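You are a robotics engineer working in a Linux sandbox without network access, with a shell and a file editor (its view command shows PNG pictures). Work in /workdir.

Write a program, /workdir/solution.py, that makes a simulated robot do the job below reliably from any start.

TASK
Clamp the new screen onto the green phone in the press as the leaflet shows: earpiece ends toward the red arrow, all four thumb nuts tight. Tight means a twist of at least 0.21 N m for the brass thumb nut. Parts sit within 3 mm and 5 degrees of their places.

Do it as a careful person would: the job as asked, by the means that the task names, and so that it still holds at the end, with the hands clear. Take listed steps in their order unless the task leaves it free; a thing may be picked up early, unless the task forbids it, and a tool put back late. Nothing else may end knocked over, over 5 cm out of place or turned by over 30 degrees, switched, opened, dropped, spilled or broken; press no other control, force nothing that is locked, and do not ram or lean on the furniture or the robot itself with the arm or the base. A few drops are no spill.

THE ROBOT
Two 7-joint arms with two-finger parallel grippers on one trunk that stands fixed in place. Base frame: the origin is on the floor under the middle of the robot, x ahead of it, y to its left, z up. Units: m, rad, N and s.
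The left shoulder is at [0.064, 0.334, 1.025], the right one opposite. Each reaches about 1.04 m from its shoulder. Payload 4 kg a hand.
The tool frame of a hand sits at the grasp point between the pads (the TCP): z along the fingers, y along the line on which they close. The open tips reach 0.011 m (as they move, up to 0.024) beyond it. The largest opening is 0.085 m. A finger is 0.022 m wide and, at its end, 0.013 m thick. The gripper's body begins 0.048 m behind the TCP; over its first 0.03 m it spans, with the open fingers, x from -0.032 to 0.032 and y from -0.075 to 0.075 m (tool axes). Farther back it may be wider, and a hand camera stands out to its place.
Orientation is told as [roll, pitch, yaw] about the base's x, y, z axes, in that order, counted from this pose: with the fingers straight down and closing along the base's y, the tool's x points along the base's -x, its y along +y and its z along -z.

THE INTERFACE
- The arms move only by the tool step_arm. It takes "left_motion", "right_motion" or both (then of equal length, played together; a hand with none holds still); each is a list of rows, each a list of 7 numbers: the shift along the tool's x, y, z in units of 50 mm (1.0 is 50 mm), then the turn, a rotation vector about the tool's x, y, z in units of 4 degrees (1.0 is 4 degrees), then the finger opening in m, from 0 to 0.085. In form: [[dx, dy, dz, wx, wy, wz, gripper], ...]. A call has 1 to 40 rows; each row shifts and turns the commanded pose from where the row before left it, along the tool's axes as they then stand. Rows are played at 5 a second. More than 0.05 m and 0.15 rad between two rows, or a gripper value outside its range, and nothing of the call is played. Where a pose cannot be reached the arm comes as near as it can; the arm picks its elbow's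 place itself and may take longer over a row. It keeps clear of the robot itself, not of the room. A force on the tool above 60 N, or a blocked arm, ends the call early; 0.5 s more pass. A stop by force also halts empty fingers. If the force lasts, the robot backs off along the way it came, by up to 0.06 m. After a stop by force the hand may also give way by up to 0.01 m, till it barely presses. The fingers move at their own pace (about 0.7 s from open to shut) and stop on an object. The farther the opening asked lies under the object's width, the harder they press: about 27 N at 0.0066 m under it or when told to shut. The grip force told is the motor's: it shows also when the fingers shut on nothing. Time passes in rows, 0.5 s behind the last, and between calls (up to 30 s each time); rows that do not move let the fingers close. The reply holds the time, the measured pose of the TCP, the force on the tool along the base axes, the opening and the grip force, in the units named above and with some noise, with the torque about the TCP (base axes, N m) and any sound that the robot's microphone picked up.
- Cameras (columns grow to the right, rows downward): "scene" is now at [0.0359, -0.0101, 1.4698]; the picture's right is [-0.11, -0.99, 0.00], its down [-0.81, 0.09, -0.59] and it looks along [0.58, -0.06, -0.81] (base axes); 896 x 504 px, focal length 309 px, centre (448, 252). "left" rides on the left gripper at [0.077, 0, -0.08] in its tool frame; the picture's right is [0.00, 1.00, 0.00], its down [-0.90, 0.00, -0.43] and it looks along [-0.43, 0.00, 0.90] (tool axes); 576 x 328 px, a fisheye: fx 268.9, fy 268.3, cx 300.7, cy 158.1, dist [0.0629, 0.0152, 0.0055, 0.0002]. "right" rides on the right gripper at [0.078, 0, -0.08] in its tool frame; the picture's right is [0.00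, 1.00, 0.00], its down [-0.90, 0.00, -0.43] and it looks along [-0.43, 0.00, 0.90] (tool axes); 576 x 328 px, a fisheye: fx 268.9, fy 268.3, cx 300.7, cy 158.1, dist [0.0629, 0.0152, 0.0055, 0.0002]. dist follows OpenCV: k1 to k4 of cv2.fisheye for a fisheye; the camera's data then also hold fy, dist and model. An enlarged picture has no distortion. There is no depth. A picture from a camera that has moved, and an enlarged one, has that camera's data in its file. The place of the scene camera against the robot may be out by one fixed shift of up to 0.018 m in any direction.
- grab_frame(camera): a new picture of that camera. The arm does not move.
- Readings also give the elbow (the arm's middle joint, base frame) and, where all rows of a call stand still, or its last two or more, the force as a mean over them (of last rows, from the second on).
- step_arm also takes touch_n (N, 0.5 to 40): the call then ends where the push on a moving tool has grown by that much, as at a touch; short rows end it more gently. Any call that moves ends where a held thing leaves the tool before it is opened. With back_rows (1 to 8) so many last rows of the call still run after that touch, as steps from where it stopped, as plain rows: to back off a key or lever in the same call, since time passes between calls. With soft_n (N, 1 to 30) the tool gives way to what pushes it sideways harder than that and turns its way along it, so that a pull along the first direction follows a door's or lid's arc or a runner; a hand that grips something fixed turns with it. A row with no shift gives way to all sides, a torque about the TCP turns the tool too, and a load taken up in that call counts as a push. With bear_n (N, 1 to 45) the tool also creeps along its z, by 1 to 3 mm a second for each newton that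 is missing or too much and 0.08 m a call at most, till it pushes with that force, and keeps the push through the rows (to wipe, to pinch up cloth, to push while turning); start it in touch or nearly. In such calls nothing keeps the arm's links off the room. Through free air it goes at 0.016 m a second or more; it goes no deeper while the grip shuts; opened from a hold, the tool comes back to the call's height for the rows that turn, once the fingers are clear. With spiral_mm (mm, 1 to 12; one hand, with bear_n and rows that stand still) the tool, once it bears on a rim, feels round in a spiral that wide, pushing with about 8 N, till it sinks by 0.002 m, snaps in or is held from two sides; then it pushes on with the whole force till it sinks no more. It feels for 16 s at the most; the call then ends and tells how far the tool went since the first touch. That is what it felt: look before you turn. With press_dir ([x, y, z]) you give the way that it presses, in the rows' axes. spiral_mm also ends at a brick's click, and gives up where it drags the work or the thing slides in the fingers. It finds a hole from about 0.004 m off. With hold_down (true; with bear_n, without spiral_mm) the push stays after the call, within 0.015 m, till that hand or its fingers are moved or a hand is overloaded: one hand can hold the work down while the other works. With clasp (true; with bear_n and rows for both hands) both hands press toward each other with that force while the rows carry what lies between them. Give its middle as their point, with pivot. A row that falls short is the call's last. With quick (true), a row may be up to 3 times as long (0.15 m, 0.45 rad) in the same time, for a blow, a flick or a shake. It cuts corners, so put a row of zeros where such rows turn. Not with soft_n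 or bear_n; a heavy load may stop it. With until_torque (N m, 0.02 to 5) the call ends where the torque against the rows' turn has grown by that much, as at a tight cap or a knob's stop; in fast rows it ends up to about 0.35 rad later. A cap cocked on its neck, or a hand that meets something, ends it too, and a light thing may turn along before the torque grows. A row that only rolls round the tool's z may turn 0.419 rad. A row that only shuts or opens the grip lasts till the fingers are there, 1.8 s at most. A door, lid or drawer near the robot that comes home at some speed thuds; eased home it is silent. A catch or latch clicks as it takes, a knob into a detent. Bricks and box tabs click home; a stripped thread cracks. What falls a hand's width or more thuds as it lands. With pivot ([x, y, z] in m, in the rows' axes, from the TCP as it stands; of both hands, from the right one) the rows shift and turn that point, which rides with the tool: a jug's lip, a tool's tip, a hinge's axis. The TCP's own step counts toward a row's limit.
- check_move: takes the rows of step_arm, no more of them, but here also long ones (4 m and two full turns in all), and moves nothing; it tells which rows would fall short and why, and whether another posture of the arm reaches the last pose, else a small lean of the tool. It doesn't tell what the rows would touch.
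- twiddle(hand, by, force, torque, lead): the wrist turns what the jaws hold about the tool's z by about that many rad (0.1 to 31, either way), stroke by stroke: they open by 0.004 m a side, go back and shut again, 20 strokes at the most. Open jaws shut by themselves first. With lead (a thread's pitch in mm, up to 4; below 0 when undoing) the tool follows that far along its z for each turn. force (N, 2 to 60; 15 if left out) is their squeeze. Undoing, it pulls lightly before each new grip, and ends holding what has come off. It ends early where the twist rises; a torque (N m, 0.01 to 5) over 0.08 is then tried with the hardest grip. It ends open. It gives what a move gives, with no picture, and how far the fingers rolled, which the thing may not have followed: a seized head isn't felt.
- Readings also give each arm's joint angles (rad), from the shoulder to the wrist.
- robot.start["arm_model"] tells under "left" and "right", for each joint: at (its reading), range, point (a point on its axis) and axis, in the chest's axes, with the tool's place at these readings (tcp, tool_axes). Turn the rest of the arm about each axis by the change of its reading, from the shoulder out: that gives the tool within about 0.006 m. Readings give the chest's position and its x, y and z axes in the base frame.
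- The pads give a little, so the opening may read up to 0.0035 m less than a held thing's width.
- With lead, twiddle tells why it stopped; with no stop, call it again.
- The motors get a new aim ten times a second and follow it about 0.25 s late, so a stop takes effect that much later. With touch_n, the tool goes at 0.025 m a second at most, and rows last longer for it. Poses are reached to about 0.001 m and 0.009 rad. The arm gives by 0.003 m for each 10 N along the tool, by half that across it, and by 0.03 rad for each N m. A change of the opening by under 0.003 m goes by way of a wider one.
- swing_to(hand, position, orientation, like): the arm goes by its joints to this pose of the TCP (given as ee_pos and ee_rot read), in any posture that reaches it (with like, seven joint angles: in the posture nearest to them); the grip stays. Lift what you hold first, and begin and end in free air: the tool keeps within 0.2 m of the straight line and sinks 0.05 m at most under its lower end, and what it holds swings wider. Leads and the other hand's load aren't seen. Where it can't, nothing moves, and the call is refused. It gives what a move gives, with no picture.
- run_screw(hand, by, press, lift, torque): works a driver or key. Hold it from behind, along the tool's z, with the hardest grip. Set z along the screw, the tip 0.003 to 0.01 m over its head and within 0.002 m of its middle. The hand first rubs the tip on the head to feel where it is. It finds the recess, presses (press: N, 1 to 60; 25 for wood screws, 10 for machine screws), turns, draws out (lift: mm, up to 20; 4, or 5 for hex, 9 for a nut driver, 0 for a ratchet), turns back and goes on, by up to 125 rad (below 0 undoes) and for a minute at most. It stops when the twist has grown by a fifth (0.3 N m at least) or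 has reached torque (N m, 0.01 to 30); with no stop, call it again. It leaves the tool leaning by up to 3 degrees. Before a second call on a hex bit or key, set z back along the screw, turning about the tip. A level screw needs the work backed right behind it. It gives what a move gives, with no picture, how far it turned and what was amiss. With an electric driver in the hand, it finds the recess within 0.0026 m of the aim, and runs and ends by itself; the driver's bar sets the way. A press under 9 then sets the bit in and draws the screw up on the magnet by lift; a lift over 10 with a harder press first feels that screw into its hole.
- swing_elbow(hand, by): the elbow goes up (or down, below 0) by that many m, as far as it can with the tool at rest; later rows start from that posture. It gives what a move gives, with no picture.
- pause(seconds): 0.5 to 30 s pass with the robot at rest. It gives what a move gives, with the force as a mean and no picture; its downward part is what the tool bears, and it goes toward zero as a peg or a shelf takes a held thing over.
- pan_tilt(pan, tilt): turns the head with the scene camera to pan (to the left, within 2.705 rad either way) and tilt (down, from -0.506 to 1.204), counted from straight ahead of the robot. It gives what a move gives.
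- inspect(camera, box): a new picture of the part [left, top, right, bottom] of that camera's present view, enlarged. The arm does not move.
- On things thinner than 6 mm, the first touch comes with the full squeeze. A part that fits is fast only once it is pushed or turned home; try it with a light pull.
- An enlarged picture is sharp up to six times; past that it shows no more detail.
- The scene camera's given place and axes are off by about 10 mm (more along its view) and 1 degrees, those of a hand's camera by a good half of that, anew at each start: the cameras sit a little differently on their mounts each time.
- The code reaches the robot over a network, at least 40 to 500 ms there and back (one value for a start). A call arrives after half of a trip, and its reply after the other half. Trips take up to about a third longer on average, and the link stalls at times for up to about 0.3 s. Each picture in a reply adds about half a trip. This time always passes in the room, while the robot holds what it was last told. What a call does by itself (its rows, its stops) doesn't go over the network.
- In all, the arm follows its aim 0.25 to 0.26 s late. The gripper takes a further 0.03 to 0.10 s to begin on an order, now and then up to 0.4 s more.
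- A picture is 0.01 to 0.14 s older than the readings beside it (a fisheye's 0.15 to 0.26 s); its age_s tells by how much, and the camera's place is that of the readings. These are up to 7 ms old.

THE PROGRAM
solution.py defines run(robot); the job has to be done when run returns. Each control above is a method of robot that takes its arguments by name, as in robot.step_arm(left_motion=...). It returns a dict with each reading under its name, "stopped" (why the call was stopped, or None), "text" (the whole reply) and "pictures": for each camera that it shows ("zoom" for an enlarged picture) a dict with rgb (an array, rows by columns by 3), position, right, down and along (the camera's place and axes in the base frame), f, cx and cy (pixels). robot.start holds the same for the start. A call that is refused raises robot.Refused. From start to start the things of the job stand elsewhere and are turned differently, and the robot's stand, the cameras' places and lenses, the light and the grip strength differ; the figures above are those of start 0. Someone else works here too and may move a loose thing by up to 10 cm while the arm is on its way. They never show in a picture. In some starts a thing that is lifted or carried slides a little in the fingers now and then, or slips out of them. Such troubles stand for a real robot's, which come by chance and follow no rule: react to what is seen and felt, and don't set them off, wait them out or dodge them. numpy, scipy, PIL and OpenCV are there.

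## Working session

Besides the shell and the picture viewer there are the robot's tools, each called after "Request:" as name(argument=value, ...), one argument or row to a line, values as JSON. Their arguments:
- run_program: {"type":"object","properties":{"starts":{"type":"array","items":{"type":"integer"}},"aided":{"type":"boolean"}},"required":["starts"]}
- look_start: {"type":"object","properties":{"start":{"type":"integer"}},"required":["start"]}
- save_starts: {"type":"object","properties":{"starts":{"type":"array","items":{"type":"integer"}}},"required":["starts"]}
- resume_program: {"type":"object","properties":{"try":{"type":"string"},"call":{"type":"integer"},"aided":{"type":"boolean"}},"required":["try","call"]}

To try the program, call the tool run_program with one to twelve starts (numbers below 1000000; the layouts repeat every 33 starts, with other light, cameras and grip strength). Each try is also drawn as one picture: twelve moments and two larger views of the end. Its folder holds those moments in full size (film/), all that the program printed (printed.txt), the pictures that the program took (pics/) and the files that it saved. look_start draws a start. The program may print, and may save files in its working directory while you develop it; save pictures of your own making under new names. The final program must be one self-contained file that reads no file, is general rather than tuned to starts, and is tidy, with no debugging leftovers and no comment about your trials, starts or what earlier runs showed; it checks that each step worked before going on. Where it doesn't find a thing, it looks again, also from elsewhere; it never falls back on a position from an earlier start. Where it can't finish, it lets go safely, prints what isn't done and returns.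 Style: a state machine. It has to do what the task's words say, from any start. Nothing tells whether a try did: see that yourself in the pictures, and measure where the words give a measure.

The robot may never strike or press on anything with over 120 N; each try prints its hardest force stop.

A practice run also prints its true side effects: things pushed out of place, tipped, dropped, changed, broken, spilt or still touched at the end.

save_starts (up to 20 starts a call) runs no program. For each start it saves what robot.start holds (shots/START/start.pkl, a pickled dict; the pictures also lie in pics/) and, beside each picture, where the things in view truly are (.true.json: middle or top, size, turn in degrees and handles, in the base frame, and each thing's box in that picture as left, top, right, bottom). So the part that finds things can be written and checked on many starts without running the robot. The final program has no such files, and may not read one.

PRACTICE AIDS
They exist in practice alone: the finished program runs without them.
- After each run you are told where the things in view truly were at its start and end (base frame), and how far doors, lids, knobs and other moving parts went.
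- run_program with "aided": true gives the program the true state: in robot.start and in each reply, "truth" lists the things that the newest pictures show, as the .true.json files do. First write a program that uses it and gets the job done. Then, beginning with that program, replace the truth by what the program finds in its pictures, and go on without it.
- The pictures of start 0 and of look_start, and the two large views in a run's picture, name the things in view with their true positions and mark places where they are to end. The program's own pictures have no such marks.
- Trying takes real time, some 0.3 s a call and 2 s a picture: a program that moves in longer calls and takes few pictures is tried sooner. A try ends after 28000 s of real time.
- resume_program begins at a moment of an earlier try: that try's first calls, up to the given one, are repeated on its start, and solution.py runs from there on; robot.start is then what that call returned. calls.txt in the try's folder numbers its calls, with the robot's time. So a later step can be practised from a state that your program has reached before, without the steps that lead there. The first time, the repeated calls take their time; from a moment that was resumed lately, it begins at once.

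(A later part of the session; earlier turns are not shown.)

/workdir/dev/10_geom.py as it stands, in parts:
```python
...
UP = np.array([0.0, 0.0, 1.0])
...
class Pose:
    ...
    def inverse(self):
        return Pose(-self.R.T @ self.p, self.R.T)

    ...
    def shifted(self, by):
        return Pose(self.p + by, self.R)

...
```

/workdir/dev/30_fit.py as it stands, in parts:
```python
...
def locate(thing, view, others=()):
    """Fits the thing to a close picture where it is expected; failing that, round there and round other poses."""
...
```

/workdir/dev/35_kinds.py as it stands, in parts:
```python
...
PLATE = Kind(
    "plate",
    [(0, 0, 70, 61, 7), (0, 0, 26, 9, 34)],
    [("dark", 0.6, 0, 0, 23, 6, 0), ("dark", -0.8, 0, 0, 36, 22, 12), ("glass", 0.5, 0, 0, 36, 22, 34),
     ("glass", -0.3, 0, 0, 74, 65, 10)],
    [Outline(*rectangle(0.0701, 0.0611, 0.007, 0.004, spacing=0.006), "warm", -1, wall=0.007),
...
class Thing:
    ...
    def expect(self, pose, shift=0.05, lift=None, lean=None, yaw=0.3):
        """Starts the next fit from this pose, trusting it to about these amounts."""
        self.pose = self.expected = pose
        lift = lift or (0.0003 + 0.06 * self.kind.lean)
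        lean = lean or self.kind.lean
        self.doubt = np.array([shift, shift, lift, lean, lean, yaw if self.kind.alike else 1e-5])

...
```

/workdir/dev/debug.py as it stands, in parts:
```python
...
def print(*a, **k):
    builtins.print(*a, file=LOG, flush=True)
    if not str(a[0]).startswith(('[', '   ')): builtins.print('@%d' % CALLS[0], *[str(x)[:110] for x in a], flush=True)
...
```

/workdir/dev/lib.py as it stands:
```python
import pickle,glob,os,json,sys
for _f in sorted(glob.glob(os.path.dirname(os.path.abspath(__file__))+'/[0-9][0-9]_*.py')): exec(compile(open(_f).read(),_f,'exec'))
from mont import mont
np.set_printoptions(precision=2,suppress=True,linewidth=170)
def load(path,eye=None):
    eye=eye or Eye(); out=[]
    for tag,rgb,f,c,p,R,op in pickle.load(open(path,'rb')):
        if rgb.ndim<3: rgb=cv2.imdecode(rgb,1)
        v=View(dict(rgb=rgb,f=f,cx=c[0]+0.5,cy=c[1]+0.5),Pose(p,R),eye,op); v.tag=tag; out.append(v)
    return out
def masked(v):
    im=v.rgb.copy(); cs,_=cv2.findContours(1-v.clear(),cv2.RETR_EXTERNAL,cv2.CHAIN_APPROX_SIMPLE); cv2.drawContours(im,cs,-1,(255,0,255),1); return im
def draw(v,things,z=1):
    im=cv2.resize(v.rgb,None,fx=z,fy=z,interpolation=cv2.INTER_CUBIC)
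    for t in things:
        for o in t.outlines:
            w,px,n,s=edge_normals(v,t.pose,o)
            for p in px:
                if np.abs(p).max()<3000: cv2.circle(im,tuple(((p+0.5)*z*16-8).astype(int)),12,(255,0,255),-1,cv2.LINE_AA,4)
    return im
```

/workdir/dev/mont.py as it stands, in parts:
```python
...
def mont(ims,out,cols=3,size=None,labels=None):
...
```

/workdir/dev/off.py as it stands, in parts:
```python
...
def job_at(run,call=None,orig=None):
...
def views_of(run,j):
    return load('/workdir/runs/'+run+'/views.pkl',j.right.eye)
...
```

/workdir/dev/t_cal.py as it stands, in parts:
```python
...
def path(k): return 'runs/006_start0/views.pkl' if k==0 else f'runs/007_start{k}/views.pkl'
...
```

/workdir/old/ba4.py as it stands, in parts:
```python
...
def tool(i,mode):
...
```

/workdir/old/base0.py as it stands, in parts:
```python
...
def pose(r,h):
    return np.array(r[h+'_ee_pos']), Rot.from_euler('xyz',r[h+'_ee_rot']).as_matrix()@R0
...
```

Request:
run_program(
  starts=[2,0,13,18],
  aided=true,
)

```text
start 2: the program ran to its end; ended at 1335 s after 318 calls; force stops 0; side effects: none; picture: runs/021_start2/film.png
truly, at the start (base frame, m): orange rubber pad middle [0.389, 0.042, 0.752], turned -54.0 degrees; screenless green phone middle [0.369, -0.117, 0.753], turned -57.0 degrees; white-edged new screen middle [0.601, -0.084, 0.752], turned 22.0 degrees; orange rubber pad middle [0.592, 0.088, 0.748], turned 178.0 degrees; clear press plate middle [0.592, -0.387, 0.757], turned -85.0 degrees; brass thumb nut middle [0.347, -0.208, 0.747], turned 29.0 degrees; brass thumb nut middle [0.568, -0.485, 0.747], turned 90.0 degrees; brass thumb nut middle [0.641, -0.235, 0.747], turned 93.0 degrees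; brass thumb nut middle [0.445, -0.34, 0.747], turned 114.0 degrees; flip phone middle [0.4, 0.195, 0.748], turned -86.0 degrees; travel charger middle [0.519, 0.194, 0.748], turned -96.0 degrees
truly, at the end (base frame, m): orange rubber pad middle [0.48, -0.215, 0.754], turned -90.0 degrees; screenless green phone middle [0.48, -0.215, 0.761], turned -90.0 degrees; white-edged new screen middle [0.48, -0.215, 0.765], turned -89.0 degrees; orange rubber pad middle [0.48, -0.215, 0.769], turned 90.0 degrees; clear press plate middle [0.481, -0.215, 0.789], turned -90.0 degrees; brass thumb nut middle [0.536, -0.263, 0.787], turned 5.0 degrees; brass thumb nut middle [0.424, -0.167, 0.787], turned 66.0 degrees; brass thumb nut middle [0.536, -0.167, 0.787], turned -112.0 degrees; brass thumb nut middle [0.424, -0.263, 0.787], turned 91.0 degrees; mailer right front ear middle [0.361, 0.38, 0.741], turned to -0.0 degrees (shut 90.0, open 0.0); mailer right outer wall middle [0.445, 0.373, 0.741], turned to -0.0 degrees (shut 90.0, open 0.0); mailer right wall top middle [0.445, 0.34, 0.741], turned to 0.0 degrees (shut 90.0, open 0.0); mailer right inner wall middle [0.445, 0.309, 0.741], turned to 0.0 degrees (shut 90.0, open 0.0); mailer front wall middle [0.36, 0.495, 0.741], turned to 0.0 degrees (shut 90.0, open 0.0); flip phone middle [0.4, 0.195, 0.748], turned -86.0 degrees; mailer middle [0.445, 0.495, 0.741], turned -90.0 degrees
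truly, parts that move: mailer right front ear turns from 90 (shut) to 0 (open) degrees: -0 at the start, -0 to -0 on the way, -0 at the end; mailer right outer wall turns from 90 (shut) to 0 (open) degrees: -0 at the start, -0 to -0 on the way, -0 at the end; mailer right wall top turns from 90 (shut) to 0 (open) degrees: 0 at the start, 0 to 0 on the way, 0 at the end; mailer right inner wall turns from 90 (shut) to 0 (open) degrees: 0 at the start, 0 to 0 on the way, 0 at the end; mailer front wall turns from 90 (shut) to 0 (open) degrees: 0 at the start, 0 to 0 on the way, 0 at the end; mailer right back ear turns from 90 (shut) to 0 (open) degrees: 0 at the start, 0 to 0 on the way, 0 at the end; mailer right lid wing turns from 90 (shut) to 0 (open) degrees: 0 at the start, 0 to 0 on the way, 0 at the end
@219 approach: no clear way
@294 revisit: no clear way
@318 Done: the press is loaded and its four nuts are tight.

start 0: the program ran to its end; ended at 158 s after 68 calls; force stops 0; side effects: none; picture: runs/021_start0/film.png
truly, at the start (base frame, m): orange rubber pad middle [0.515, 0.048, 0.753], turned -89.0 degrees; screenless green phone middle [0.465, -0.073, 0.755], turned -120.0 degrees; white-edged new screen middle [0.696, -0.161, 0.748], turned -180.0 degrees; orange rubber pad middle [0.701, 0.096, 0.75], turned 95.0 degrees; clear press plate middle [0.605, -0.386, 0.757], turned -99.0 degrees; brass thumb nut middle [0.755, -0.209, 0.747], turned 131.0 degrees; brass thumb nut middle [0.469, -0.42, 0.747], turned 179.0 degrees; brass thumb nut middle [0.468, -0.203, 0.747], turned 161.0 degrees; brass thumb nut middle [0.466, -0.346, 0.747], turned 31.0 degrees; flip phone middle [0.5, 0.245, 0.748], turned -86.0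 degrees; travel charger middle [0.619, 0.244, 0.748], turned -96.0 degrees
truly, at the end (base frame, m): orange rubber pad middle [0.58, -0.164, 0.754], turned -90.0 degrees; screenless green phone middle [0.481, -0.099, 0.772], turned -113.0 degrees; white-edged new screen middle [0.696, -0.161, 0.748], turned -180.0 degrees; orange rubber pad middle [0.701, 0.096, 0.75], turned 95.0 degrees; clear press plate middle [0.605, -0.386, 0.757], turned -99.0 degrees; brass thumb nut middle [0.755, -0.209, 0.747], turned 131.0 degrees; brass thumb nut middle [0.469, -0.42, 0.747], turned 179.0 degrees; brass thumb nut middle [0.468, -0.203, 0.747], turned 161.0 degrees; brass thumb nut middle [0.466, -0.346, 0.747], turned 31.0 degrees; flip phone middle [0.5, 0.245, 0.748], turned -86.0 degrees; mailer right front ear middle [0.461, 0.43, 0.741], turned to -0.0 degrees (shut 90.0, open 0.0); travel charger middle [0.619, 0.244, 0.748], turned -96.0 degrees; mailer right inner wall middle [0.545, 0.359, 0.741], turned to 0.0 degrees (shut 90.0, open 0.0); mailer right wall top middle [0.545, 0.39, 0.741], turned to 0.0 degrees (shut 90.0, open 0.0); mailer right outer wall middle [0.545, 0.423, 0.741], turned to -0.0 degrees (shut 90.0, open 0.0); mailer front wall middle [0.46, 0.545, 0.741], turned to 0.0 degrees (shut 90.0, open 0.0)
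truly, parts that move: mailer right front ear turns from 90 (shut) to 0 (open) degrees: -0 at the start, -0 to -0 on the way, -0 at the end; mailer right inner wall turns from 90 (shut) to 0 (open) degrees: 0 at the start, 0 to 0 on the way, 0 at the end; mailer right wall top turns from 90 (shut) to 0 (open) degrees: 0 at the start, 0 to 0 on the way, 0 at the end; mailer right outer wall turns from 90 (shut) to 0 (open) degrees: -0 at the start, -0 to -0 on the way, -0 at the end; mailer front wall turns from 90 (shut) to 0 (open) degrees: 0 at the start, 0 to 0 on the way, 0 at the end
@55 carry: stopped on the way: stopped (right hand): the held thing left the tool; the commanded pose is now the m
@57 survey: no clear way
@58 survey: no clear way
@59 survey: no clear way
@60 survey: no clear way
@61 survey: no clear way
@62 survey: no clear way
@63 survey: no clear way
@64 survey: no clear way
@65 survey: no clear way
@66 survey: no clear way
@67 survey: no clear way
@68 survey: no clear way
@68 finish: no clear way
@68 Not done: a phone is not in place, a screen is not in place, a pad is not in place, a plate is not in place, a

start 13: the program ran to its end; ended at 1542 s after 373 calls; force stops 0; side effects: none; picture: runs/021_start13/film.png
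truly, at the start (base frame, m): orange rubber pad middle [0.542, 0.058, 0.75], turned -105.0 degrees; screenless green phone middle [0.624, -0.122, 0.756], turned -174.0 degrees; white-edged new screen middle [0.755, -0.045, 0.752], turned -145.0 degrees; orange rubber pad middle [0.731, 0.095, 0.744], turned 115.0 degrees; clear press plate middle [0.71, -0.432, 0.757], turned 114.0 degrees; brass thumb nut middle [0.642, -0.311, 0.747], turned 12.0 degrees; brass thumb nut middle [0.585, -0.319, 0.747], turned 155.0 degrees; brass thumb nut middle [0.553, -0.427, 0.747], turned 86.0 degrees; brass thumb nut middle [0.492, -0.374, 0.747], turned 12.0 degrees; flip phone middle [0.55, 0.195, 0.748], turned -86.0 degrees; travel charger middle [0.669, 0.194, 0.748], turned -96.0 degrees
truly, at the end (base frame, m): orange rubber pad middle [0.63, -0.214, 0.754], turned -90.0 degrees; screenless green phone middle [0.631, -0.215, 0.761], turned -90.0 degrees; white-edged new screen middle [0.63, -0.214, 0.765], turned -90.0 degrees; orange rubber pad middle [0.63, -0.214, 0.769], turned 90.0 degrees; clear press plate middle [0.631, -0.214, 0.789], turned 90.0 degrees; brass thumb nut middle [0.686, -0.167, 0.787], turned 85.0 degrees; brass thumb nut middle [0.574, -0.263, 0.787], turned -132.0 degrees; brass thumb nut middle [0.686, -0.263, 0.787], turned 68.0 degrees; brass thumb nut middle [0.574, -0.167, 0.787], turned -9.0 degrees; mailer right front ear middle [0.511, 0.38, 0.741], turned to -0.0 degrees (shut 90.0, open 0.0); mailer front wall middle [0.51, 0.495, 0.741], turned to 0.0 degrees (shut 90.0, open 0.0); mailer right outer wall middle [0.595, 0.373, 0.741], turned to -0.0 degrees (shut 90.0, open 0.0); mailer right wall top middle [0.595, 0.34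, 0.741], turned to 0.0 degrees (shut 90.0, open 0.0); flip phone middle [0.55, 0.195, 0.748], turned -86.0 degrees; mailer right inner wall middle [0.595, 0.309, 0.741], turned to 0.0 degrees (shut 90.0, open 0.0); mailer middle [0.595, 0.495, 0.741], turned -90.0 degrees
truly, parts that move: mailer right front ear turns from 90 (shut) to 0 (open) degrees: -0 at the start, -0 to -0 on the way, -0 at the end; mailer front wall turns from 90 (shut) to 0 (open) degrees: 0 at the start, 0 to 0 on the way, 0 at the end; mailer right outer wall turns from 90 (shut) to 0 (open) degrees: -0 at the start, -0 to -0 on the way, -0 at the end; mailer right wall top turns from 90 (shut) to 0 (open) degrees: 0 at the start, 0 to 0 on the way, 0 at the end; mailer right inner wall turns from 90 (shut) to 0 (open) degrees: 0 at the start, 0 to 0 on the way, 0 at the end; mailer right back ear turns from 90 (shut) to 0 (open) degrees: 0 at the start, 0 to 0 on the way, 0 at the end; mailer right lid wing turns from 90 (shut) to 0 (open) degrees: 0 at the start, 0 to 0 on the way, 0 at the end
@171 lower: the plate will not go in
@373 Done: the press is loaded and its four nuts are tight.

start 18: the program ran to its end; ended at 424 s after 139 calls; force stops 0; side effects: none; picture: runs/021_start18/film.png
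truly, at the start (base frame, m): orange rubber pad middle [0.56, -0.107, 0.745], turned -1.0 degrees; screenless green phone middle [0.499, -0.258, 0.744], turned 3.0 degrees; white-edged new screen middle [0.748, -0.199, 0.751], turned 2.0 degrees; orange rubber pad middle [0.791, -0.034, 0.745], turned 179.0 degrees; clear press plate middle [0.747, -0.478, 0.757], turned -12.0 degrees; brass thumb nut middle [0.61, -0.382, 0.747], turned -1.0 degrees; brass thumb nut middle [0.748, -0.31, 0.747], turned -58.0 degrees; brass thumb nut middle [0.53, -0.386, 0.747], turned 75.0 degrees; brass thumb nut middle [0.557, -0.436, 0.747], turned 6.0 degrees; flip phone middle [0.55, 0.145, 0.748], turned -86.0 degrees; travel charger middle [0.669, 0.144, 0.748], turned -96.0 degrees; earphones middle [0.765, 0.145, 0.748], turned -87.0 degrees; mailer right inner wall middle [0.595, 0.258, 0.741], turned to 0.0 degrees (shut 90.0, open 0.0)
truly, at the end (base frame, m): orange rubber pad middle [0.629, -0.265, 0.754], turned -90.0 degrees; screenless green phone middle [0.498, -0.245, 0.744], turned 8.0 degrees; white-edged new screen middle [0.748, -0.199, 0.751], turned 2.0 degrees; orange rubber pad middle [0.791, -0.034, 0.745], turned 179.0 degrees; clear press plate middle [0.747, -0.478, 0.757], turned -12.0 degrees; brass thumb nut middle [0.61, -0.382, 0.747], turned -1.0 degrees; brass thumb nut middle [0.748, -0.31, 0.747], turned -58.0 degrees; brass thumb nut middle [0.53, -0.386, 0.747], turned 75.0 degrees; brass thumb nut middle [0.557, -0.436, 0.747], turned 6.0 degrees; mailer right front ear middle [0.511, 0.33, 0.741], turned to -0.0 degrees (shut 90.0, open 0.0); mailer front wall middle [0.51, 0.445, 0.741], turned to 0.0 degrees (shut 90.0, open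 0.0); mailer right outer wall middle [0.595, 0.322, 0.741], turned to -0.0 degrees (shut 90.0, open 0.0); mailer left front ear middle [0.511, 0.56, 0.741], turned to -0.0 degrees (shut 90.0, open 0.0); mailer right wall top middle [0.595, 0.29, 0.741], turned to 0.0 degrees (shut 90.0, open 0.0); mailer middle [0.595, 0.445, 0.741], turned -90.0 degrees; mailer right inner wall middle [0.595, 0.258, 0.741], turned to 0.0 degrees (shut 90.0, open 0.0)
truly, parts that move: mailer right inner wall turns from 90 (shut) to 0 (open) degrees: 0 at the start, 0 to 0 on the way, 0 at the end; mailer right front ear turns from 90 (shut) to 0 (open) degrees: -0 at the start, -0 to -0 on the way, -0 at the end; mailer front wall turns from 90 (shut) to 0 (open) degrees: 0 at the start, 0 to 0 on the way, 0 at the end; mailer right outer wall turns from 90 (shut) to 0 (open) degrees: -0 at the start, -0 to -0 on the way, -0 at the end; mailer left front ear turns from 90 (shut) to 0 (open) degrees: -0 at the start, -0 to -0 on the way, -0 at the end; mailer right wall top turns from 90 (shut) to 0 (open) degrees: 0 at the start, 0 to 0 on the way, 0 at the end
@58 take: the phone is not between the fingers
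@72 take: the fingers met something by the phone
@85 take: the fingers met something by the phone
@98 take: the fingers met something by the phone
@111 take: the fingers met something by the phone
@124 take: the fingers met something by the phone
@137 take: the fingers met something by the phone
@139 Not done: a phone is not in place, a screen is not in place, a pad is not in place, a plate is not in place, a
```

```bash
cd /workdir; grep -v sight_load runs/021_start2/log.txt | sed -n '22,200p' | cut -c1-200
```

```text
[122 269s] choose nut r c0.2 y15 p0 r0.0 x0 z3.4 o40 goal [ 536.22 -167.17  788.55]
[127 285s] approach m0.93 [ 640.51 -235.79  748.5 ] tilt 0.5 | true [ 641. -235.  747.] tilt 0 yaw 93.0 r c0.2 y15 p0 r0.0 x0 z3.4 o40 goal [ 536.22 -167.17  788.55]
[132 296s] take width 27.1 force 30
[141 321s] start_nut caught
[144 394s] twiddle 31.0 tq 0.10 -> 0.00 rolled 16.057 | m1.00 [ 536.99 -167.07  793.23] tilt 0.3 | true [ 536. -167.  794.] tilt 0 yaw 91.0 press m0.82
[147 467s] twiddle 19.6 tq 0.10 -> 0.00 rolled 15.708 | m1.00 [ 537.16 -167.53  789.76] tilt 0.1 | true [ 536. -167.  791.] tilt 0 yaw -110.0 press m0.86
    STOP twiddle the twist at the wrist rose to the torque asked for
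[150 495s] twiddle 4.0 tq 0.10 -> 0.10 rolled 2.531 | m0.98 [ 537.55 -167.46  786.25] tilt 0.4 | true [ 536. -167.  788.] tilt 0 yaw 69.0 press m0.87
[152 498s] turn_nut m0.97 [ 536.91 -165.84  785.64] tilt 0.5 | true [ 536. -167.  787.] tilt 0 yaw -98.0
[152 498s] choose nut r c0.0 y180 p0 r0.0 x0 z3.4 o40 goal [ 424.25 -263.21  788.55]
[157 512s] approach m0.92 [ 445.22 -340.34  748.69] tilt 0.7 | true [ 445. -340.  747.] tilt 0 yaw 114.0 r c0.0 y180 p0 r0.0 x0 z3.4 o40 goal [ 424.25 -263.21  788.55]
[162 523s] take width 27.5 force 38
[173 545s] start_nut caught
[176 618s] twiddle 31.0 tq 0.10 -> 0.00 rolled 16.232 | m1.00 [ 424.21 -263.21  794.13] tilt 0.2 | true [ 424. -263.  794.] tilt 0 yaw -67.0 press m0.90
[179 692s] twiddle 22.7 tq 0.10 -> 0.00 rolled 15.708 | m1.00 [ 424.5  -263.38  790.37] tilt 0.2 | true [ 424. -263.  791.] tilt 0 yaw 80.0 press m0.75
    STOP twiddle the twist at the wrist rose to the torque asked for
[182 719s] twiddle 8.5 tq 0.10 -> 0.10 rolled 2.496 | m1.00 [ 424.31 -263.5   787.55] tilt 0.0 | true [ 424. -263.  788.] tilt 0 yaw -105.0 press m0.76
[184 721s] turn_nut m1.00 [ 424.59 -262.83  786.71] tilt 0.3 | true [ 424. -263.  787.] tilt 0 yaw 112.0
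[184 721s] choose nut r c0.0 y180 p0 r0.0 x0 z3.4 o40 goal [ 536.25 -263.17  788.55]
[189 735s] approach m0.87 [ 347.54 -208.31  748.91] tilt 0.7 | true [ 347. -208.  747.] tilt 0 yaw 29.0 r c0.0 y180 p0 r0.0 x0 z3.4 o40 goal [ 536.25 -263.17  788.55]
[194 745s] take width 28.1 force 32
[207 769s] start_nut caught
[210 843s] twiddle 31.0 tq 0.10 -> 0.00 rolled 16.057 | m1.00 [ 536.89 -263.15  793.33] tilt 0.2 | true [ 536. -263.  794.] tilt 0 yaw -150.0 press m0.62
[213 916s] twiddle 19.5 tq 0.10 -> 0.00 rolled 15.708 | m1.00 [ 537.29 -262.38  789.74] tilt 0.2 | true [ 536. -263.  791.] tilt 0 yaw 10.0 press m0.36
    STOP twiddle the twist at the wrist rose to the torque asked for
[216 944s] twiddle 5.3 tq 0.10 -> 0.10 rolled 2.496 | m1.00 [ 536.52 -263.31  786.92] tilt 0.1 | true [ 536. -263.  788.] tilt 0 yaw -170.0 press m0.35
[218 946s] turn_nut m1.00 [ 537.18 -262.6   786.11] tilt 0.5 | true [ 536. -263.  787.] tilt 0 yaw 19.0
[218 946s] choose nut r c4.5 y-60 p-18 r0.0 x-0 z6.8 o40 goal [ 360.   -215.    739.95]
[219 949s] approach m0.90 [ 567.83 -485.8   747.41] tilt 0.5 | true [ 568. -485.  747.] tilt 0 yaw 90.0 r c4.5 y-60 p-18 r0.0 x-0 z6.8 o40 goal [ 360.   -215.    739.95]
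approach: no clear way
[226 961s] survey ['nut']
[226 961s] choose nut r c4.5 y-60 p-18 r0.0 x-0 z6.8 o40 goal [ 360.   -215.    739.95]
[229 973s] approach m1.00 [ 567.53 -484.96  748.44] tilt 0.5 | true [ 568. -485.  747.] tilt 0 yaw 90.0 r c1.0 y-60 p-18 r0.0 x-0 z6.8 o40 goal [ 360.   -215.    739.95]
[234 983s] take width 28.0 force 31
[243] check off [-64.02 -48.38 -48.17  -0.29  -0.34  -0.  ] m0.98 [ 360.16 -215.55  747.88] tilt 0.4 | true [ 361. -216.  747.] tilt 0 yaw 90.0
[243 1001s] choose nut r c0.0 y-165 p0 r0.0 x0 z3.4 o40 goal [ 424.22 -167.21  788.55]
[246 1008s] approach m0.97 [ 361.48 -216.29  748.86] tilt 0.7 | true [ 361. -216.  747.] tilt 0 yaw 90.0 r c0.0 y-165 p0 r0.0 x0 z3.4 o40 goal [ 424.22 -167.21  788.55]
[251 1019s] take width 27.1 force 38
[264 1042s] start_nut caught
[267 1116s] twiddle 31.0 tq 0.10 -> 0.00 rolled 16.232 | m1.00 [ 424.69 -167.26  793.59] tilt 0.4 | true [ 424. -167.  794.] tilt 0 yaw -90.0 press m0.73
[270 1190s] twiddle 25.4 tq 0.10 -> 0.00 rolled 15.708 | m1.00 [ 424.24 -167.29  790.91] tilt 0.5 | true [ 424. -167.  791.] tilt 0 yaw 60.0 press m0.88
    STOP twiddle the twist at the wrist rose to the torque asked for
[273 1217s] twiddle 9.1 tq 0.10 -> 0.10 rolled 2.496 | m1.00 [ 424.28 -167.18  787.66] tilt 0.3 | true [ 424. -167.  788.] tilt 0 yaw -121.0 press m0.90
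[275 1220s] turn_nut m0.98 [ 425.12 -165.85  785.34] tilt 0.4 | true [ 424. -167.  787.] tilt 0 yaw 79.0
[275 1220s] choose nut r c0.0 y-165 p0 r0.0 x0 z3.4 o40 goal [ 424.22 -167.21  788.55]
    STOP twiddle the twist at the wrist rose to the torque asked for
[282 1247s] twiddle 4.0 tq 0.28 -> 0.28 rolled 0.035 | m1.00 [ 535.81 -167.29  786.6 ] tilt 0.4 | true [ 536. -167.  787.] tilt 0 yaw -98.0 press m0.71
[284 1249s] turn_nut m0.98 [ 535.95 -167.12  786.79] tilt 0.3 | true [ 536. -167.  787.] tilt 0 yaw -112.0
[284 1249s] choose nut r c0.0 y-165 p0 r0.0 x0 z3.4 o40 goal [ 424.22 -167.21  788.55]
    STOP twiddle the twist at the wrist rose to the torque asked for
[291 1270s] twiddle 4.7 tq 0.28 -> 0.28 rolled 0.192 | m1.00 [ 424.1  -263.14  786.78] tilt 0.3 | true [ 424. -263.  787.] tilt 0 yaw 112.0 press m0.56
[293 1273s] turn_nut m1.00 [ 422.79 -263.1   786.48] tilt 0.3 | true [ 424. -263.  787.] tilt 0 yaw 91.0
[293 1273s] choose nut r c0.0 y-165 p0 r0.0 x0 z3.4 o40 goal [ 424.22 -167.21  788.55]
revisit: no clear way
[301 1285s] survey []
[301 1285s] choose nut r c0.0 y-165 p0 r0.0 x0 z3.4 o40 goal [ 424.22 -167.21  788.55]
    STOP twiddle the twist at the wrist rose to the torque asked for
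[306 1306s] twiddle 5.7 tq 0.28 -> 0.28 rolled 0.035 | m1.00 [ 536.04 -263.22  786.99] tilt 0.5 | true [ 536. -263.  787.] tilt 0 yaw 19.0 press m0.71
[308 1309s] turn_nut m1.00 [ 536.15 -263.12  787.12] tilt 0.4 | true [ 536. -263.  787.] tilt 0 yaw 5.0
[308 1309s] choose nut r c0.0 y-165 p0 r0.0 x0 z3.4 o40 goal [ 424.22 -167.21  788.55]
    STOP twiddle the twist at the wrist rose to the torque asked for
[315 1329s] twiddle 4.0 tq 0.28 -> 0.28 rolled 0.192 | m1.00 [ 423.75 -167.37  786.12] tilt 0.4 | true [ 424. -167.  787.] tilt 0 yaw 79.0 press m0.56
[317 1332s] turn_nut m0.98 [ 423.82 -167.03  786.51] tilt 0.4 | true [ 424. -167.  787.] tilt 0 yaw 66.0
[317 1332s] choose None
Done: the press is loaded and its four nuts are tight.
```

```bash
cd /workdir; cut -c1-250 runs/021_start0/log.txt | sed -n '9,22p'; echo; cut -c1-200 runs/021_start18/log.txt | sed -n '9,34p'
```

```text
[43 120s] sight_load m0.94/0.85 off [0.25 0.37 4.67 0.18 1.19 0.02] slip [ 0.31  0.16 -2.94 -1.37 -1.16 -0.02]
[46] check off [ 0.11  0.27 -0.25  0.04  0.3   0.04] m0.88 [ 580.24 -164.42  753.92] tilt 0.3 | true [ 580. -164.  754.] tilt 0 yaw -90.0
[46 125s] choose phone r c0.0 y180 p0 r0.0 x0 z1.5 o66 goal [ 580.12 -164.69  756.67]
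[49 132s] approach m1.00 [464.27 -72.74 754.63] tilt 9.6 | true [465. -73. 755.] tilt 10 yaw -120.0 r c0.0 y180 p0 r0.0 x0 z1.5 o66 goal [ 580.12 -164.69  756.67]
[54 142s] sight_load m0.98/0.84 off [-115.35   90.94   61.27    3.97   -8.71  -30.68] slip [-1.27 -0.05  0.99  0.18 -0.13  0.15]
[54 142s] take width 58.8 force 23
    STOP swing_to stopped (right hand): the held thing left the tool; the commanded pose is now the measured one
carry: stopped on the way: stopped (right hand): the held thing left the tool; the commanded pose is now the measured one
[57 146s] survey ['pad', 'phone', 'screen', 'plate', 'nut', 'nut', 'nut', 'nut']
survey: no clear way
[58 147s] survey ['pad', 'phone', 'screen', 'plate', 'nut', 'nut', 'nut', 'nut']
survey: no clear way
[59 148s] survey ['pad', 'phone', 'screen', 'plate', 'nut', 'nut', 'nut', 'nut']
survey: no clear way

[44] check off [-1.1   0.05 -0.25 -0.09  0.26  0.12] m0.94 [ 628.66 -264.99  753.9 ] tilt 0.3 | true [ 629. -265.  754.] tilt 0 yaw -90.0
[44 144s] choose phone SLIDE r c0.0 y90 p0 r0.0 x0 z8.7 o25 goal [ 497.77 -242.74  739.13]
[47 150s] approach m1.00 [ 499.22 -257.43  743.52] tilt 0.1 | true [ 499. -258.  744.] tilt 0 yaw 3.0 SLIDE r c0.0 y90 p0 r0.0 x0 z8.7 o25 goal [ 497.77 -242.74  739.13]
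[51 164s] slide 
[52] check off [-131.07   20.99  -17.21   -0.08    0.14   92.86] m0.99 [ 498.69 -244.04  743.94] tilt 0.1 | true [ 498. -244.  744.] tilt 0 yaw 3.0
[52 164s] choose phone r c10.3 y18 p25 r0.0 x25 z9.3 o76 goal [ 560.7  -131.    750.58]
[55 174s] approach m1.00 [ 499.17 -244.39  744.39] tilt 0.1 | true [ 498. -244.  744.] tilt 0 yaw 3.0 r c7.3 y18 p25 r-3.0 x25 z7.6 o76 goal [ 560.7  -131.    750.58]
[58 181s] take width 63.2 force 39
take: the phone is not between the fingers
[67 201s] survey ['phone', 'screen', 'pad', 'plate', 'nut', 'nut', 'nut', 'nut']
[67 201s] choose phone r c8.5 y-0 p25 r-1.5 x24 z9.1 o63 goal [ 560.7  -131.    750.58]
[70 220s] approach m1.00 [ 498.49 -245.57  744.27] tilt 0.2 | true [ 498. -245.  744.] tilt 0 yaw 8.0 r c3.3 y0 p25 r0.0 x24 z7.9 o63 goal [ 560.7  -131.    750.58]
[72 226s] take width 62.9 force 0
take: the fingers met something by the phone
[80 243s] survey ['phone', 'screen', 'pad', 'plate', 'nut', 'nut', 'nut', 'nut']
[80 243s] choose phone r c3.5 y180 p-18 r0.0 x24 z7.9 o63 goal [ 629.75 -265.04  756.65]
[83 258s] approach m1.00 [ 498.2  -245.41  744.29] tilt 0.1 | true [ 498. -245.  744.] tilt 0 yaw 8.0 r c3.3 y180 p-18 r0.0 x24 z7.6 o63 goal [ 629.75 -265.04  756.65]
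[85 264s] take width 63.3 force 0
take: the fingers met something by the phone
[93 282s] survey ['phone', 'screen', 'pad', 'plate', 'nut', 'nut', 'nut', 'nut']
[93 282s] choose phone r c4.3 y180 p-18 r0.0 x24 z8.9 o63 goal [ 629.75 -265.04  756.65]
[96 297s] approach m0.99 [ 498.43 -245.3   744.09] tilt 0.1 | true [ 498. -245.  744.] tilt 0 yaw 8.0 r c3.4 y180 p-18 r0.0 x24 z7.8 o63 goal [ 629.75 -265.04  756.65]
[98 302s] take width 62.3 force 0
take: the fingers met something by the phone
[106 320s] survey ['phone', 'screen', 'pad', 'plate', 'nut', 'nut', 'nut', 'nut']
[106 320s] choose phone r c4.6 y180 p-18 r1.5 x24 z8.2 o63 goal [ 629.75 -265.04  756.65]
```

```bash
cd /workdir/dev; cat > /tmp/a.py <<'EOF'
import sys; sys.path.insert(0,'/workdir/dev')
from off import *
j=job_at('021_start0'); V=views_of('021_start0',j); print([v.tag for v in V])
from PIL import Image
ims=[v.rgb for v in V if int(v.tag.split()[0]) in (49,54)]+[np.array(Image.open(f).convert('RGB')) for f in sorted(glob.glob('/workdir/runs/021_start0/film/*'))[-2:]]
print(sorted(glob.glob('/workdir/runs/021_start0/film/*')))
mont(ims,'/tmp/o.png',2,760)
EOF
python3 /tmp/a.py; sed -n '50,60p' /workdir/runs/021_start0/calls.txt
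```

```text
['4 ', '7 ', '9 ', '11 ', '13 ', '15 ', '17 ', '19 ', '30 pad', '35 pad', '37 pad', '39 pad', '41 pad', '43 pad', '46 pad', '49 phone', '54 phone']
['/workdir/runs/021_start0/film/00_0s.png', '/workdir/runs/021_start0/film/01_15s.png', '/workdir/runs/021_start0/film/02_22s.png', '/workdir/runs/021_start0/film/03_36s.png', '/workdir/runs/021_start0/film/04_50s.png', '/workdir/runs/021_start0/film/05_78s.png', '/workdir/runs/021_start0/film/06_83s.png', '/workdir/runs/021_start0/film/07_106s.png', '/workdir/runs/021_start0/film/08_121s.png', '/workdir/runs/021_start0/film/09_137s.png', '/workdir/runs/021_start0/film/10_145s.png', '/workdir/runs/021_start0/film/11_158s.png']
50 133.4 s step_arm
51 136.8 s step_arm
52 138.0 s step_arm
53 141.7 s step_arm
54 141.8 s inspect
55 143.9 s swing_to
56 144.9 s step_arm
57 146.3 s step_arm
58 147.4 s step_arm
59 148.5 s step_arm
60 149.6 s step_arm
```

View /tmp/o.png

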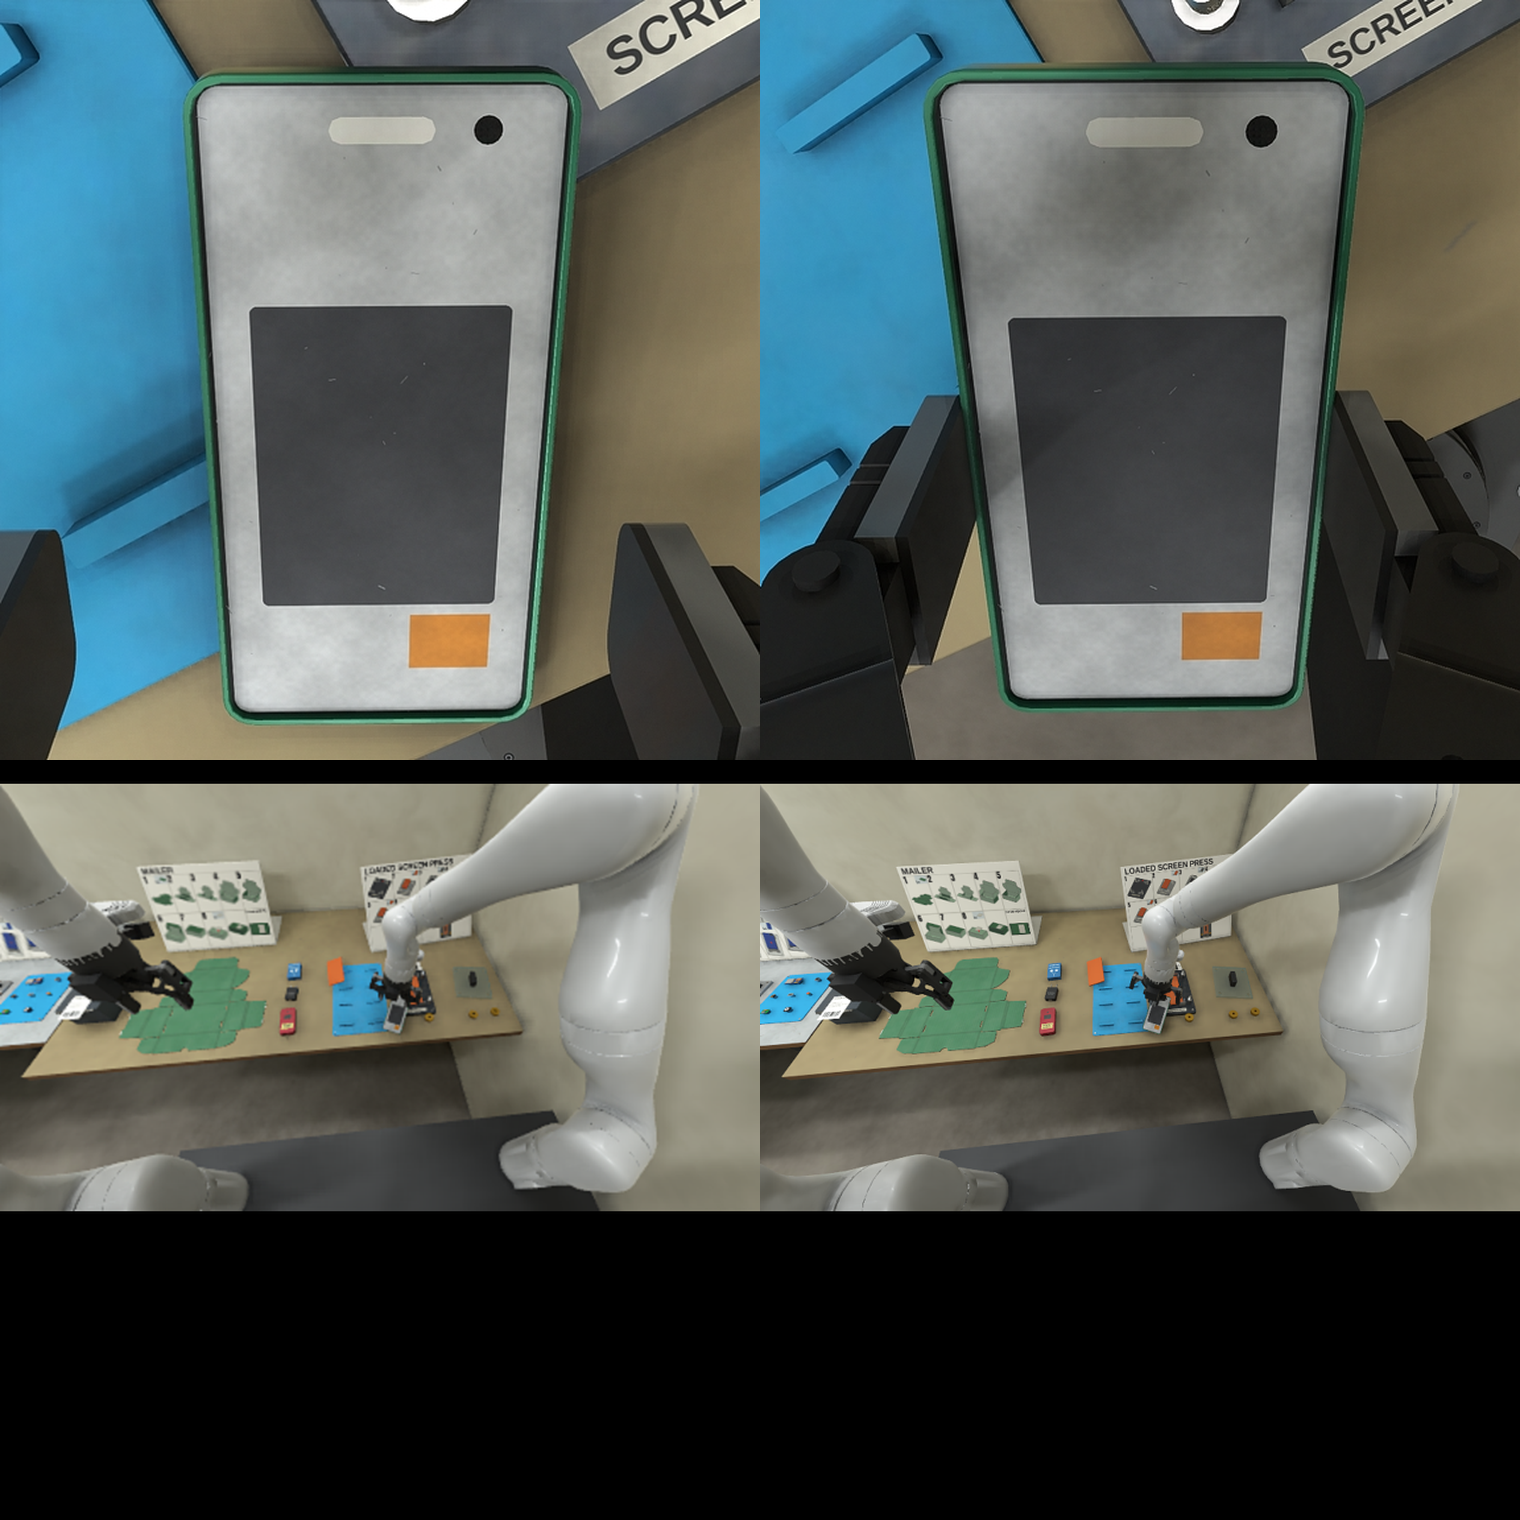

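```bash
cd /workdir; grep -n -E "choose|approach|check|lower|mount|STOP" runs/021_start13/log.txt | grep -v "twist at" | cut -c1-180 | head -32; awk -F'[[ ]' '$2>140 && $2<200' runs/021_start13/log.txt | cut -c1-170
```

```text
1:[27 97s] measure_up [ 630.17 -214.91  739.86] yaw 0.10 mount [ 3.04 -2.24  2.78 -0.13 -0.63  0.22] loose papaphscplnunununu
2:[27 97s] choose phone r c3.7 y180 p0 r0.0 x0 z1.5 o66 goal [560.91 -81.07 750.85]
3:[30 115s] approach m1.00 [ 624.54 -122.34  755.77] tilt 0.8 | true [ 624. -122.  756.] tilt 1 yaw -174.0 r c0.1 y180 p0 r0.0 x0 z1.5 o66 goal [560.91 -81.07 750.85]
8:[42] check off [-70.18 133.9   -1.37   0.    -0.    -0.09] m1.00 [559.99 -81.02 754.99] tilt 0.0 | true [560. -81. 755.] tilt 0 yaw -90.0
9:[42 143s] choose pad r c0.0 y0 p0 r0.0 x0 z-0.2 o66 goal [ 630.17 -214.91  751.86]
10:[45 150s] approach m1.00 [542.01  56.77 749.36] tilt 9.6 | true [542.  58. 750.] tilt 10 yaw -105.0 r c0.0 y0 p0 r0.0 x0 z-0.2 o66 goal [ 630.17 -214.91  751.86]
16:[59] check off [ 0.05  0.52 -0.1  -0.16 -0.12  0.02] m0.94 [ 630.21 -214.39  754.26] tilt 0.2 | true [ 630. -214.  754.] tilt 0 yaw -90.0
17:[59 179s] choose phone r c0.0 y180 p0 r0.0 x0 z1.5 o66 goal [ 630.17 -214.91  756.86]
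18:[62 185s] approach m1.00 [560.39 -80.69 755.45] tilt 0.1 | true [560. -81. 755.] tilt 0 yaw -90.0 r c0.0 y180 p0 r0.0 x0 z1.5 o66 goal [ 630.17 -214.91  756.86]
24:[76] check off [ 0.69  0.14 -0.09 -0.06 -0.04 -0.05] m1.00 [ 630.86 -214.77  761.27] tilt 0.1 | true [ 631. -215.  761.] tilt 0 yaw -90.0
25:[76 210s] choose screen l c11.0 y180 p25 r0.0 x-8 z4.1 o63 goal [560.91 -81.07 750.85]
26:[86 258s] learn_left_eye mount [  2.4    0.95 -14.41   0.02   0.72   0.14] [0.87 0.93 0.89]
27:[89 274s] approach m1.00 [755.62 -44.68 751.63] tilt 11.2 | true [755. -45. 752.] tilt 11 yaw -145.0 l c12.4 y180 p25 r0.0 x-8 z4.1 o63 goal [560.91 -81.07 750.85]
32:[101] check off [-70.12 132.49 -12.51  -0.11   0.46  -0.1 ] m0.98 [560.75 -82.28 752.95] tilt 0.5 | true [560. -82. 752.] tilt 0 yaw -90.0
33:[101 305s] choose screen r c0.0 y180 p0 r0.0 x0 z-0.5 o63 goal [ 630.86 -214.77  763.86]
34:[105 318s] approach m1.00 [560.97 -82.31 752.64] tilt 0.0 | true [560. -82. 752.] tilt 0 yaw -90.0 r c0.0 y180 p0 r0.0 x0 z-0.5 o63 goal [ 630.86 -214.77  763.86]
40:[119] check off [ 0.09  0.19 -0.28  0.11  0.08  0.09] m1.00 [ 630.95 -214.59  765.18] tilt 0.1 | true [ 630. -214.  765.] tilt 0 yaw -90.0
41:[119 344s] choose pad r c0.8 y180 p18 r0.0 x-8 z3.2 o66 goal [ 630.17 -214.91  767.06]
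42:[122 350s] approach m1.00 [730.97  94.57 743.79] tilt 2.2 | true [731.  95. 744.] tilt 2 yaw 115.0 r c0.8 y180 p18 r0.0 x0 z3.2 o66 goal [ 630.17 -214.91  767.06]
48:[136] check off [ 0.07  0.41 -0.42 -0.09  0.19  0.07] m1.00 [ 630.25 -214.5   769.14] tilt 0.2 | true [ 630. -214.  769.] tilt 0 yaw 90.0
49:[136 378s] choose plate r c0.0 y180 p0 r0.0 x0 z11.2 o30 goal [ 630.17 -214.91  772.06]
50:[141 387s] approach m0.99 [ 710.07 -432.26  757.19] tilt 0.2 | true [ 710. -432.  757.] tilt 0 yaw 114.0 r c0.0 y180 p0 r0.0 x0 z11.2 o30 goal [ 630.17 -214.91  772.06]
65:lower: the plate will not go in
67:[183 465s] choose plate r c0.0 y180 p0 r0.0 x0 z11.2 o30 goal [ 630.17 -214.91  772.06]
68:[186 474s] approach m0.99 [ 710.77 -431.84  757.45] tilt 0.2 | true [ 711. -432.  757.] tilt 0 yaw 114.0 r c0.0 y180 p0 r0.0 x0 z11.2 o30 goal [ 630.17 -214.91  772.06]
75:[202] check off [ 0.1   0.51 -0.08  0.06 -0.1  -0.2 ] m0.82 [ 630.23 -214.42  788.98] tilt 0.1 | true [ 631. -214.  789.] tilt 0 yaw 90.0
76:[202 503s] choose nut r c0.1 y105 p0 r0.0 x0 z3.4 o40 goal [ 686.08 -166.82  788.46]
77:[207 516s] approach m0.97 [ 642.56 -311.68  748.79] tilt 0.9 | true [ 642. -311.  747.] tilt 0 yaw 12.0 r c0.1 y105 p0 r0.0 x0 z3.4 o40 goal [ 686.08 -166.82  788.46]
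85:[233 574s] choose nut r c0.1 y105 p0 r0.0 x0 z3.4 o40 goal [ 686.08 -166.82  788.46]
91:[246 761s] choose nut r c0.1 y135 p0 r0.0 x0 z3.4 o40 goal [ 574.25 -263.01  788.46]
92:[251 770s] approach m1.00 [ 585.61 -319.75  748.52] tilt 0.8 | true [ 585. -319.  747.] tilt 0 yaw 155.0 r c0.1 y135 p0 r0.0 x0 z3.4 o40 goal [ 574.25 -263.01  788.46]
104:[276 984s] choose nut r c0.0 y180 p0 r0.0 x0 z3.4 o40 goal [ 686.25 -262.82  788.46]
[141 387s] approach m0.99 [ 710.07 -432.26  757.19] tilt 0.2 | true [ 710. -432.  757.] tilt 0 yaw 114.0 r c0.0 y180 p0 r0.0 x0 z11.2 o30 goal [ 630.17 -214.91  772.06]
[146 398s] sight_load m0.95/0.96 off [  80.65 -217.55   36.08   -0.19    0.1    24.07] slip [-0.56 -0.11  0.04 -0.04 -0.04  0.02]
[146 398s] take width 17.8 force 41
[148 402s] sight_load m0.65/0.83 off [-0.22 -0.96 34.2  -0.78 -0.75  0.44] slip [ 0.45  0.34  2.04  0.68  0.59 -0.46]
[150 405s] sight_load m0.64/0.83 off [-0.06  0.41 19.34 -0.87 -0.02 -0.1 ] slip [ 0.53 -0.68  2.    1.53  0.67 -0.45]
[152 409s] sight_load m0.71/0.81 off [-0.03  0.07  5.56  0.24  0.46 -0.18] slip [ 0.16 -0.94  0.22  0.88  0.17 -0.17]
[154 412s] sight_load m0.67/0.82 off [ 0.84 -0.5  18.03  0.48  0.06  0.28] slip [ 0.1  -0.17  0.66  0.48  0.18 -0.3 ]
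[156 415s] sight_load m0.62/0.83 off [-0.22 -0.16 19.52 -0.61  0.25 -0.23] slip [ 0.11 -0.7   0.77  1.03  0.12 -0.26]
[158 417s] sight_load m0.57/0.84 off [-0.14 -0.43 13.83 -0.68 -0.07 -0.17] slip [ 0.47 -0.29  2.    1.19  0.48 -0.35]
[160 420s] sight_load m0.59/0.84 off [-0.41 -0.61 20.41  0.22 -0.35 -0.02] slip [ 0.5   0.11  2.32  1.1   0.48 -0.45]
[162 423s] sight_load m0.59/0.81 off [ 0.14 -0.75 12.79  0.63 -0.   -0.25] slip [ 0.32  0.55  2.32  0.66  0.13 -0.21]
[164 426s] sight_load m0.60/0.81 off [ 0.62 -0.02 20.16 -0.6  -0.19  0.53] slip [ 0.53 -0.32  2.2   1.36  0.57 -0.44]
[166 429s] sight_load m0.55/0.81 off [ 0.24  0.63 15.24 -1.51 -0.34  0.52] slip [ 0.61 -1.58  1.89  2.27  0.73 -0.42]
[168 432s] sight_load m0.64/0.81 off [-0.08 -0.07 18.62  0.31 -0.14 -0.31] slip [ 0.53 -1.08  1.92  1.88  0.64 -0.45]
[170 434s] sight_load m0.54/0.82 off [ 0.1  -0.15 12.46 -0.04  0.05 -0.39] slip [ 0.54 -1.24  2.43  2.27  0.48 -0.32]
[183 465s] survey ['plate', 'nut', 'nut', 'nut', 'nut']
[183 465s] choose plate r c0.0 y180 p0 r0.0 x0 z11.2 o30 goal [ 630.17 -214.91  772.06]
[186 474s] approach m0.99 [ 710.77 -431.84  757.45] tilt 0.2 | true [ 711. -432.  757.] tilt 0 yaw 114.0 r c0.0 y180 p0 r0.0 x0 z11.2 o30 goal [ 630.17 -214.91  772.06]
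[191 484s] sight_load m0.96/0.82 off [  81.05 -217.23   35.23   -0.2     0.05   24.17] slip [-0.42 -0.08  1.1  -0.14  0.18 -0.04]
[191 484s] take width 18.0 force 34
[193 488s] sight_load m0.67/0.83 off [ 0.08 -0.63 34.79 -0.84 -0.75  0.67] slip [ 0.43 -0.15  2.45  0.64  0.85 -0.43]
[195 492s] sight_load m0.65/0.83 off [-0.8   0.26 18.74 -0.79  0.16 -0.21] slip [ 0.68 -0.76  2.93  1.41  0.83 -0.42]
[197 494s] sight_load m0.65/0.82 off [ 0.39 -0.61 19.14  0.2  -0.2  -0.12] slip [ 0.69 -0.66  2.96  1.4   0.88 -0.5 ]
[199 498s] sight_load m0.71/0.84 off [-0.05  1.13  2.34  0.54  0.53 -0.15] slip [ 0.22 -1.06  1.19  0.92  0.36 -0.19]
```

```bash
cd /workdir/dev; cat > /tmp/a.py <<'EOF'
import sys; sys.path.insert(0,'/workdir/dev')
from off import *
j=job_at('021_start13',136); V={int(v.tag.split()[0]):v for v in views_of('021_start13',j)}
pl=[t for t in j.bench.loose if t.kind is PLATE][0]
v=V[146]; pl.expect(pl.pose.shifted(0.068*UP),shift=0.005,lift=0.003,lean=0.05); locate(pl,v); print(pl.match); ih=v.tool.inverse()@pl.pose
ims=[]
for c in (146,148,150,152):
    v=V[c]; pl.pose=v.tool@ih; ims.append(draw(v,[pl]))
mont(ims,'/tmp/o.png',2,800)
EOF
python3 /tmp/a.py
```

```text
0.975609756097561
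```

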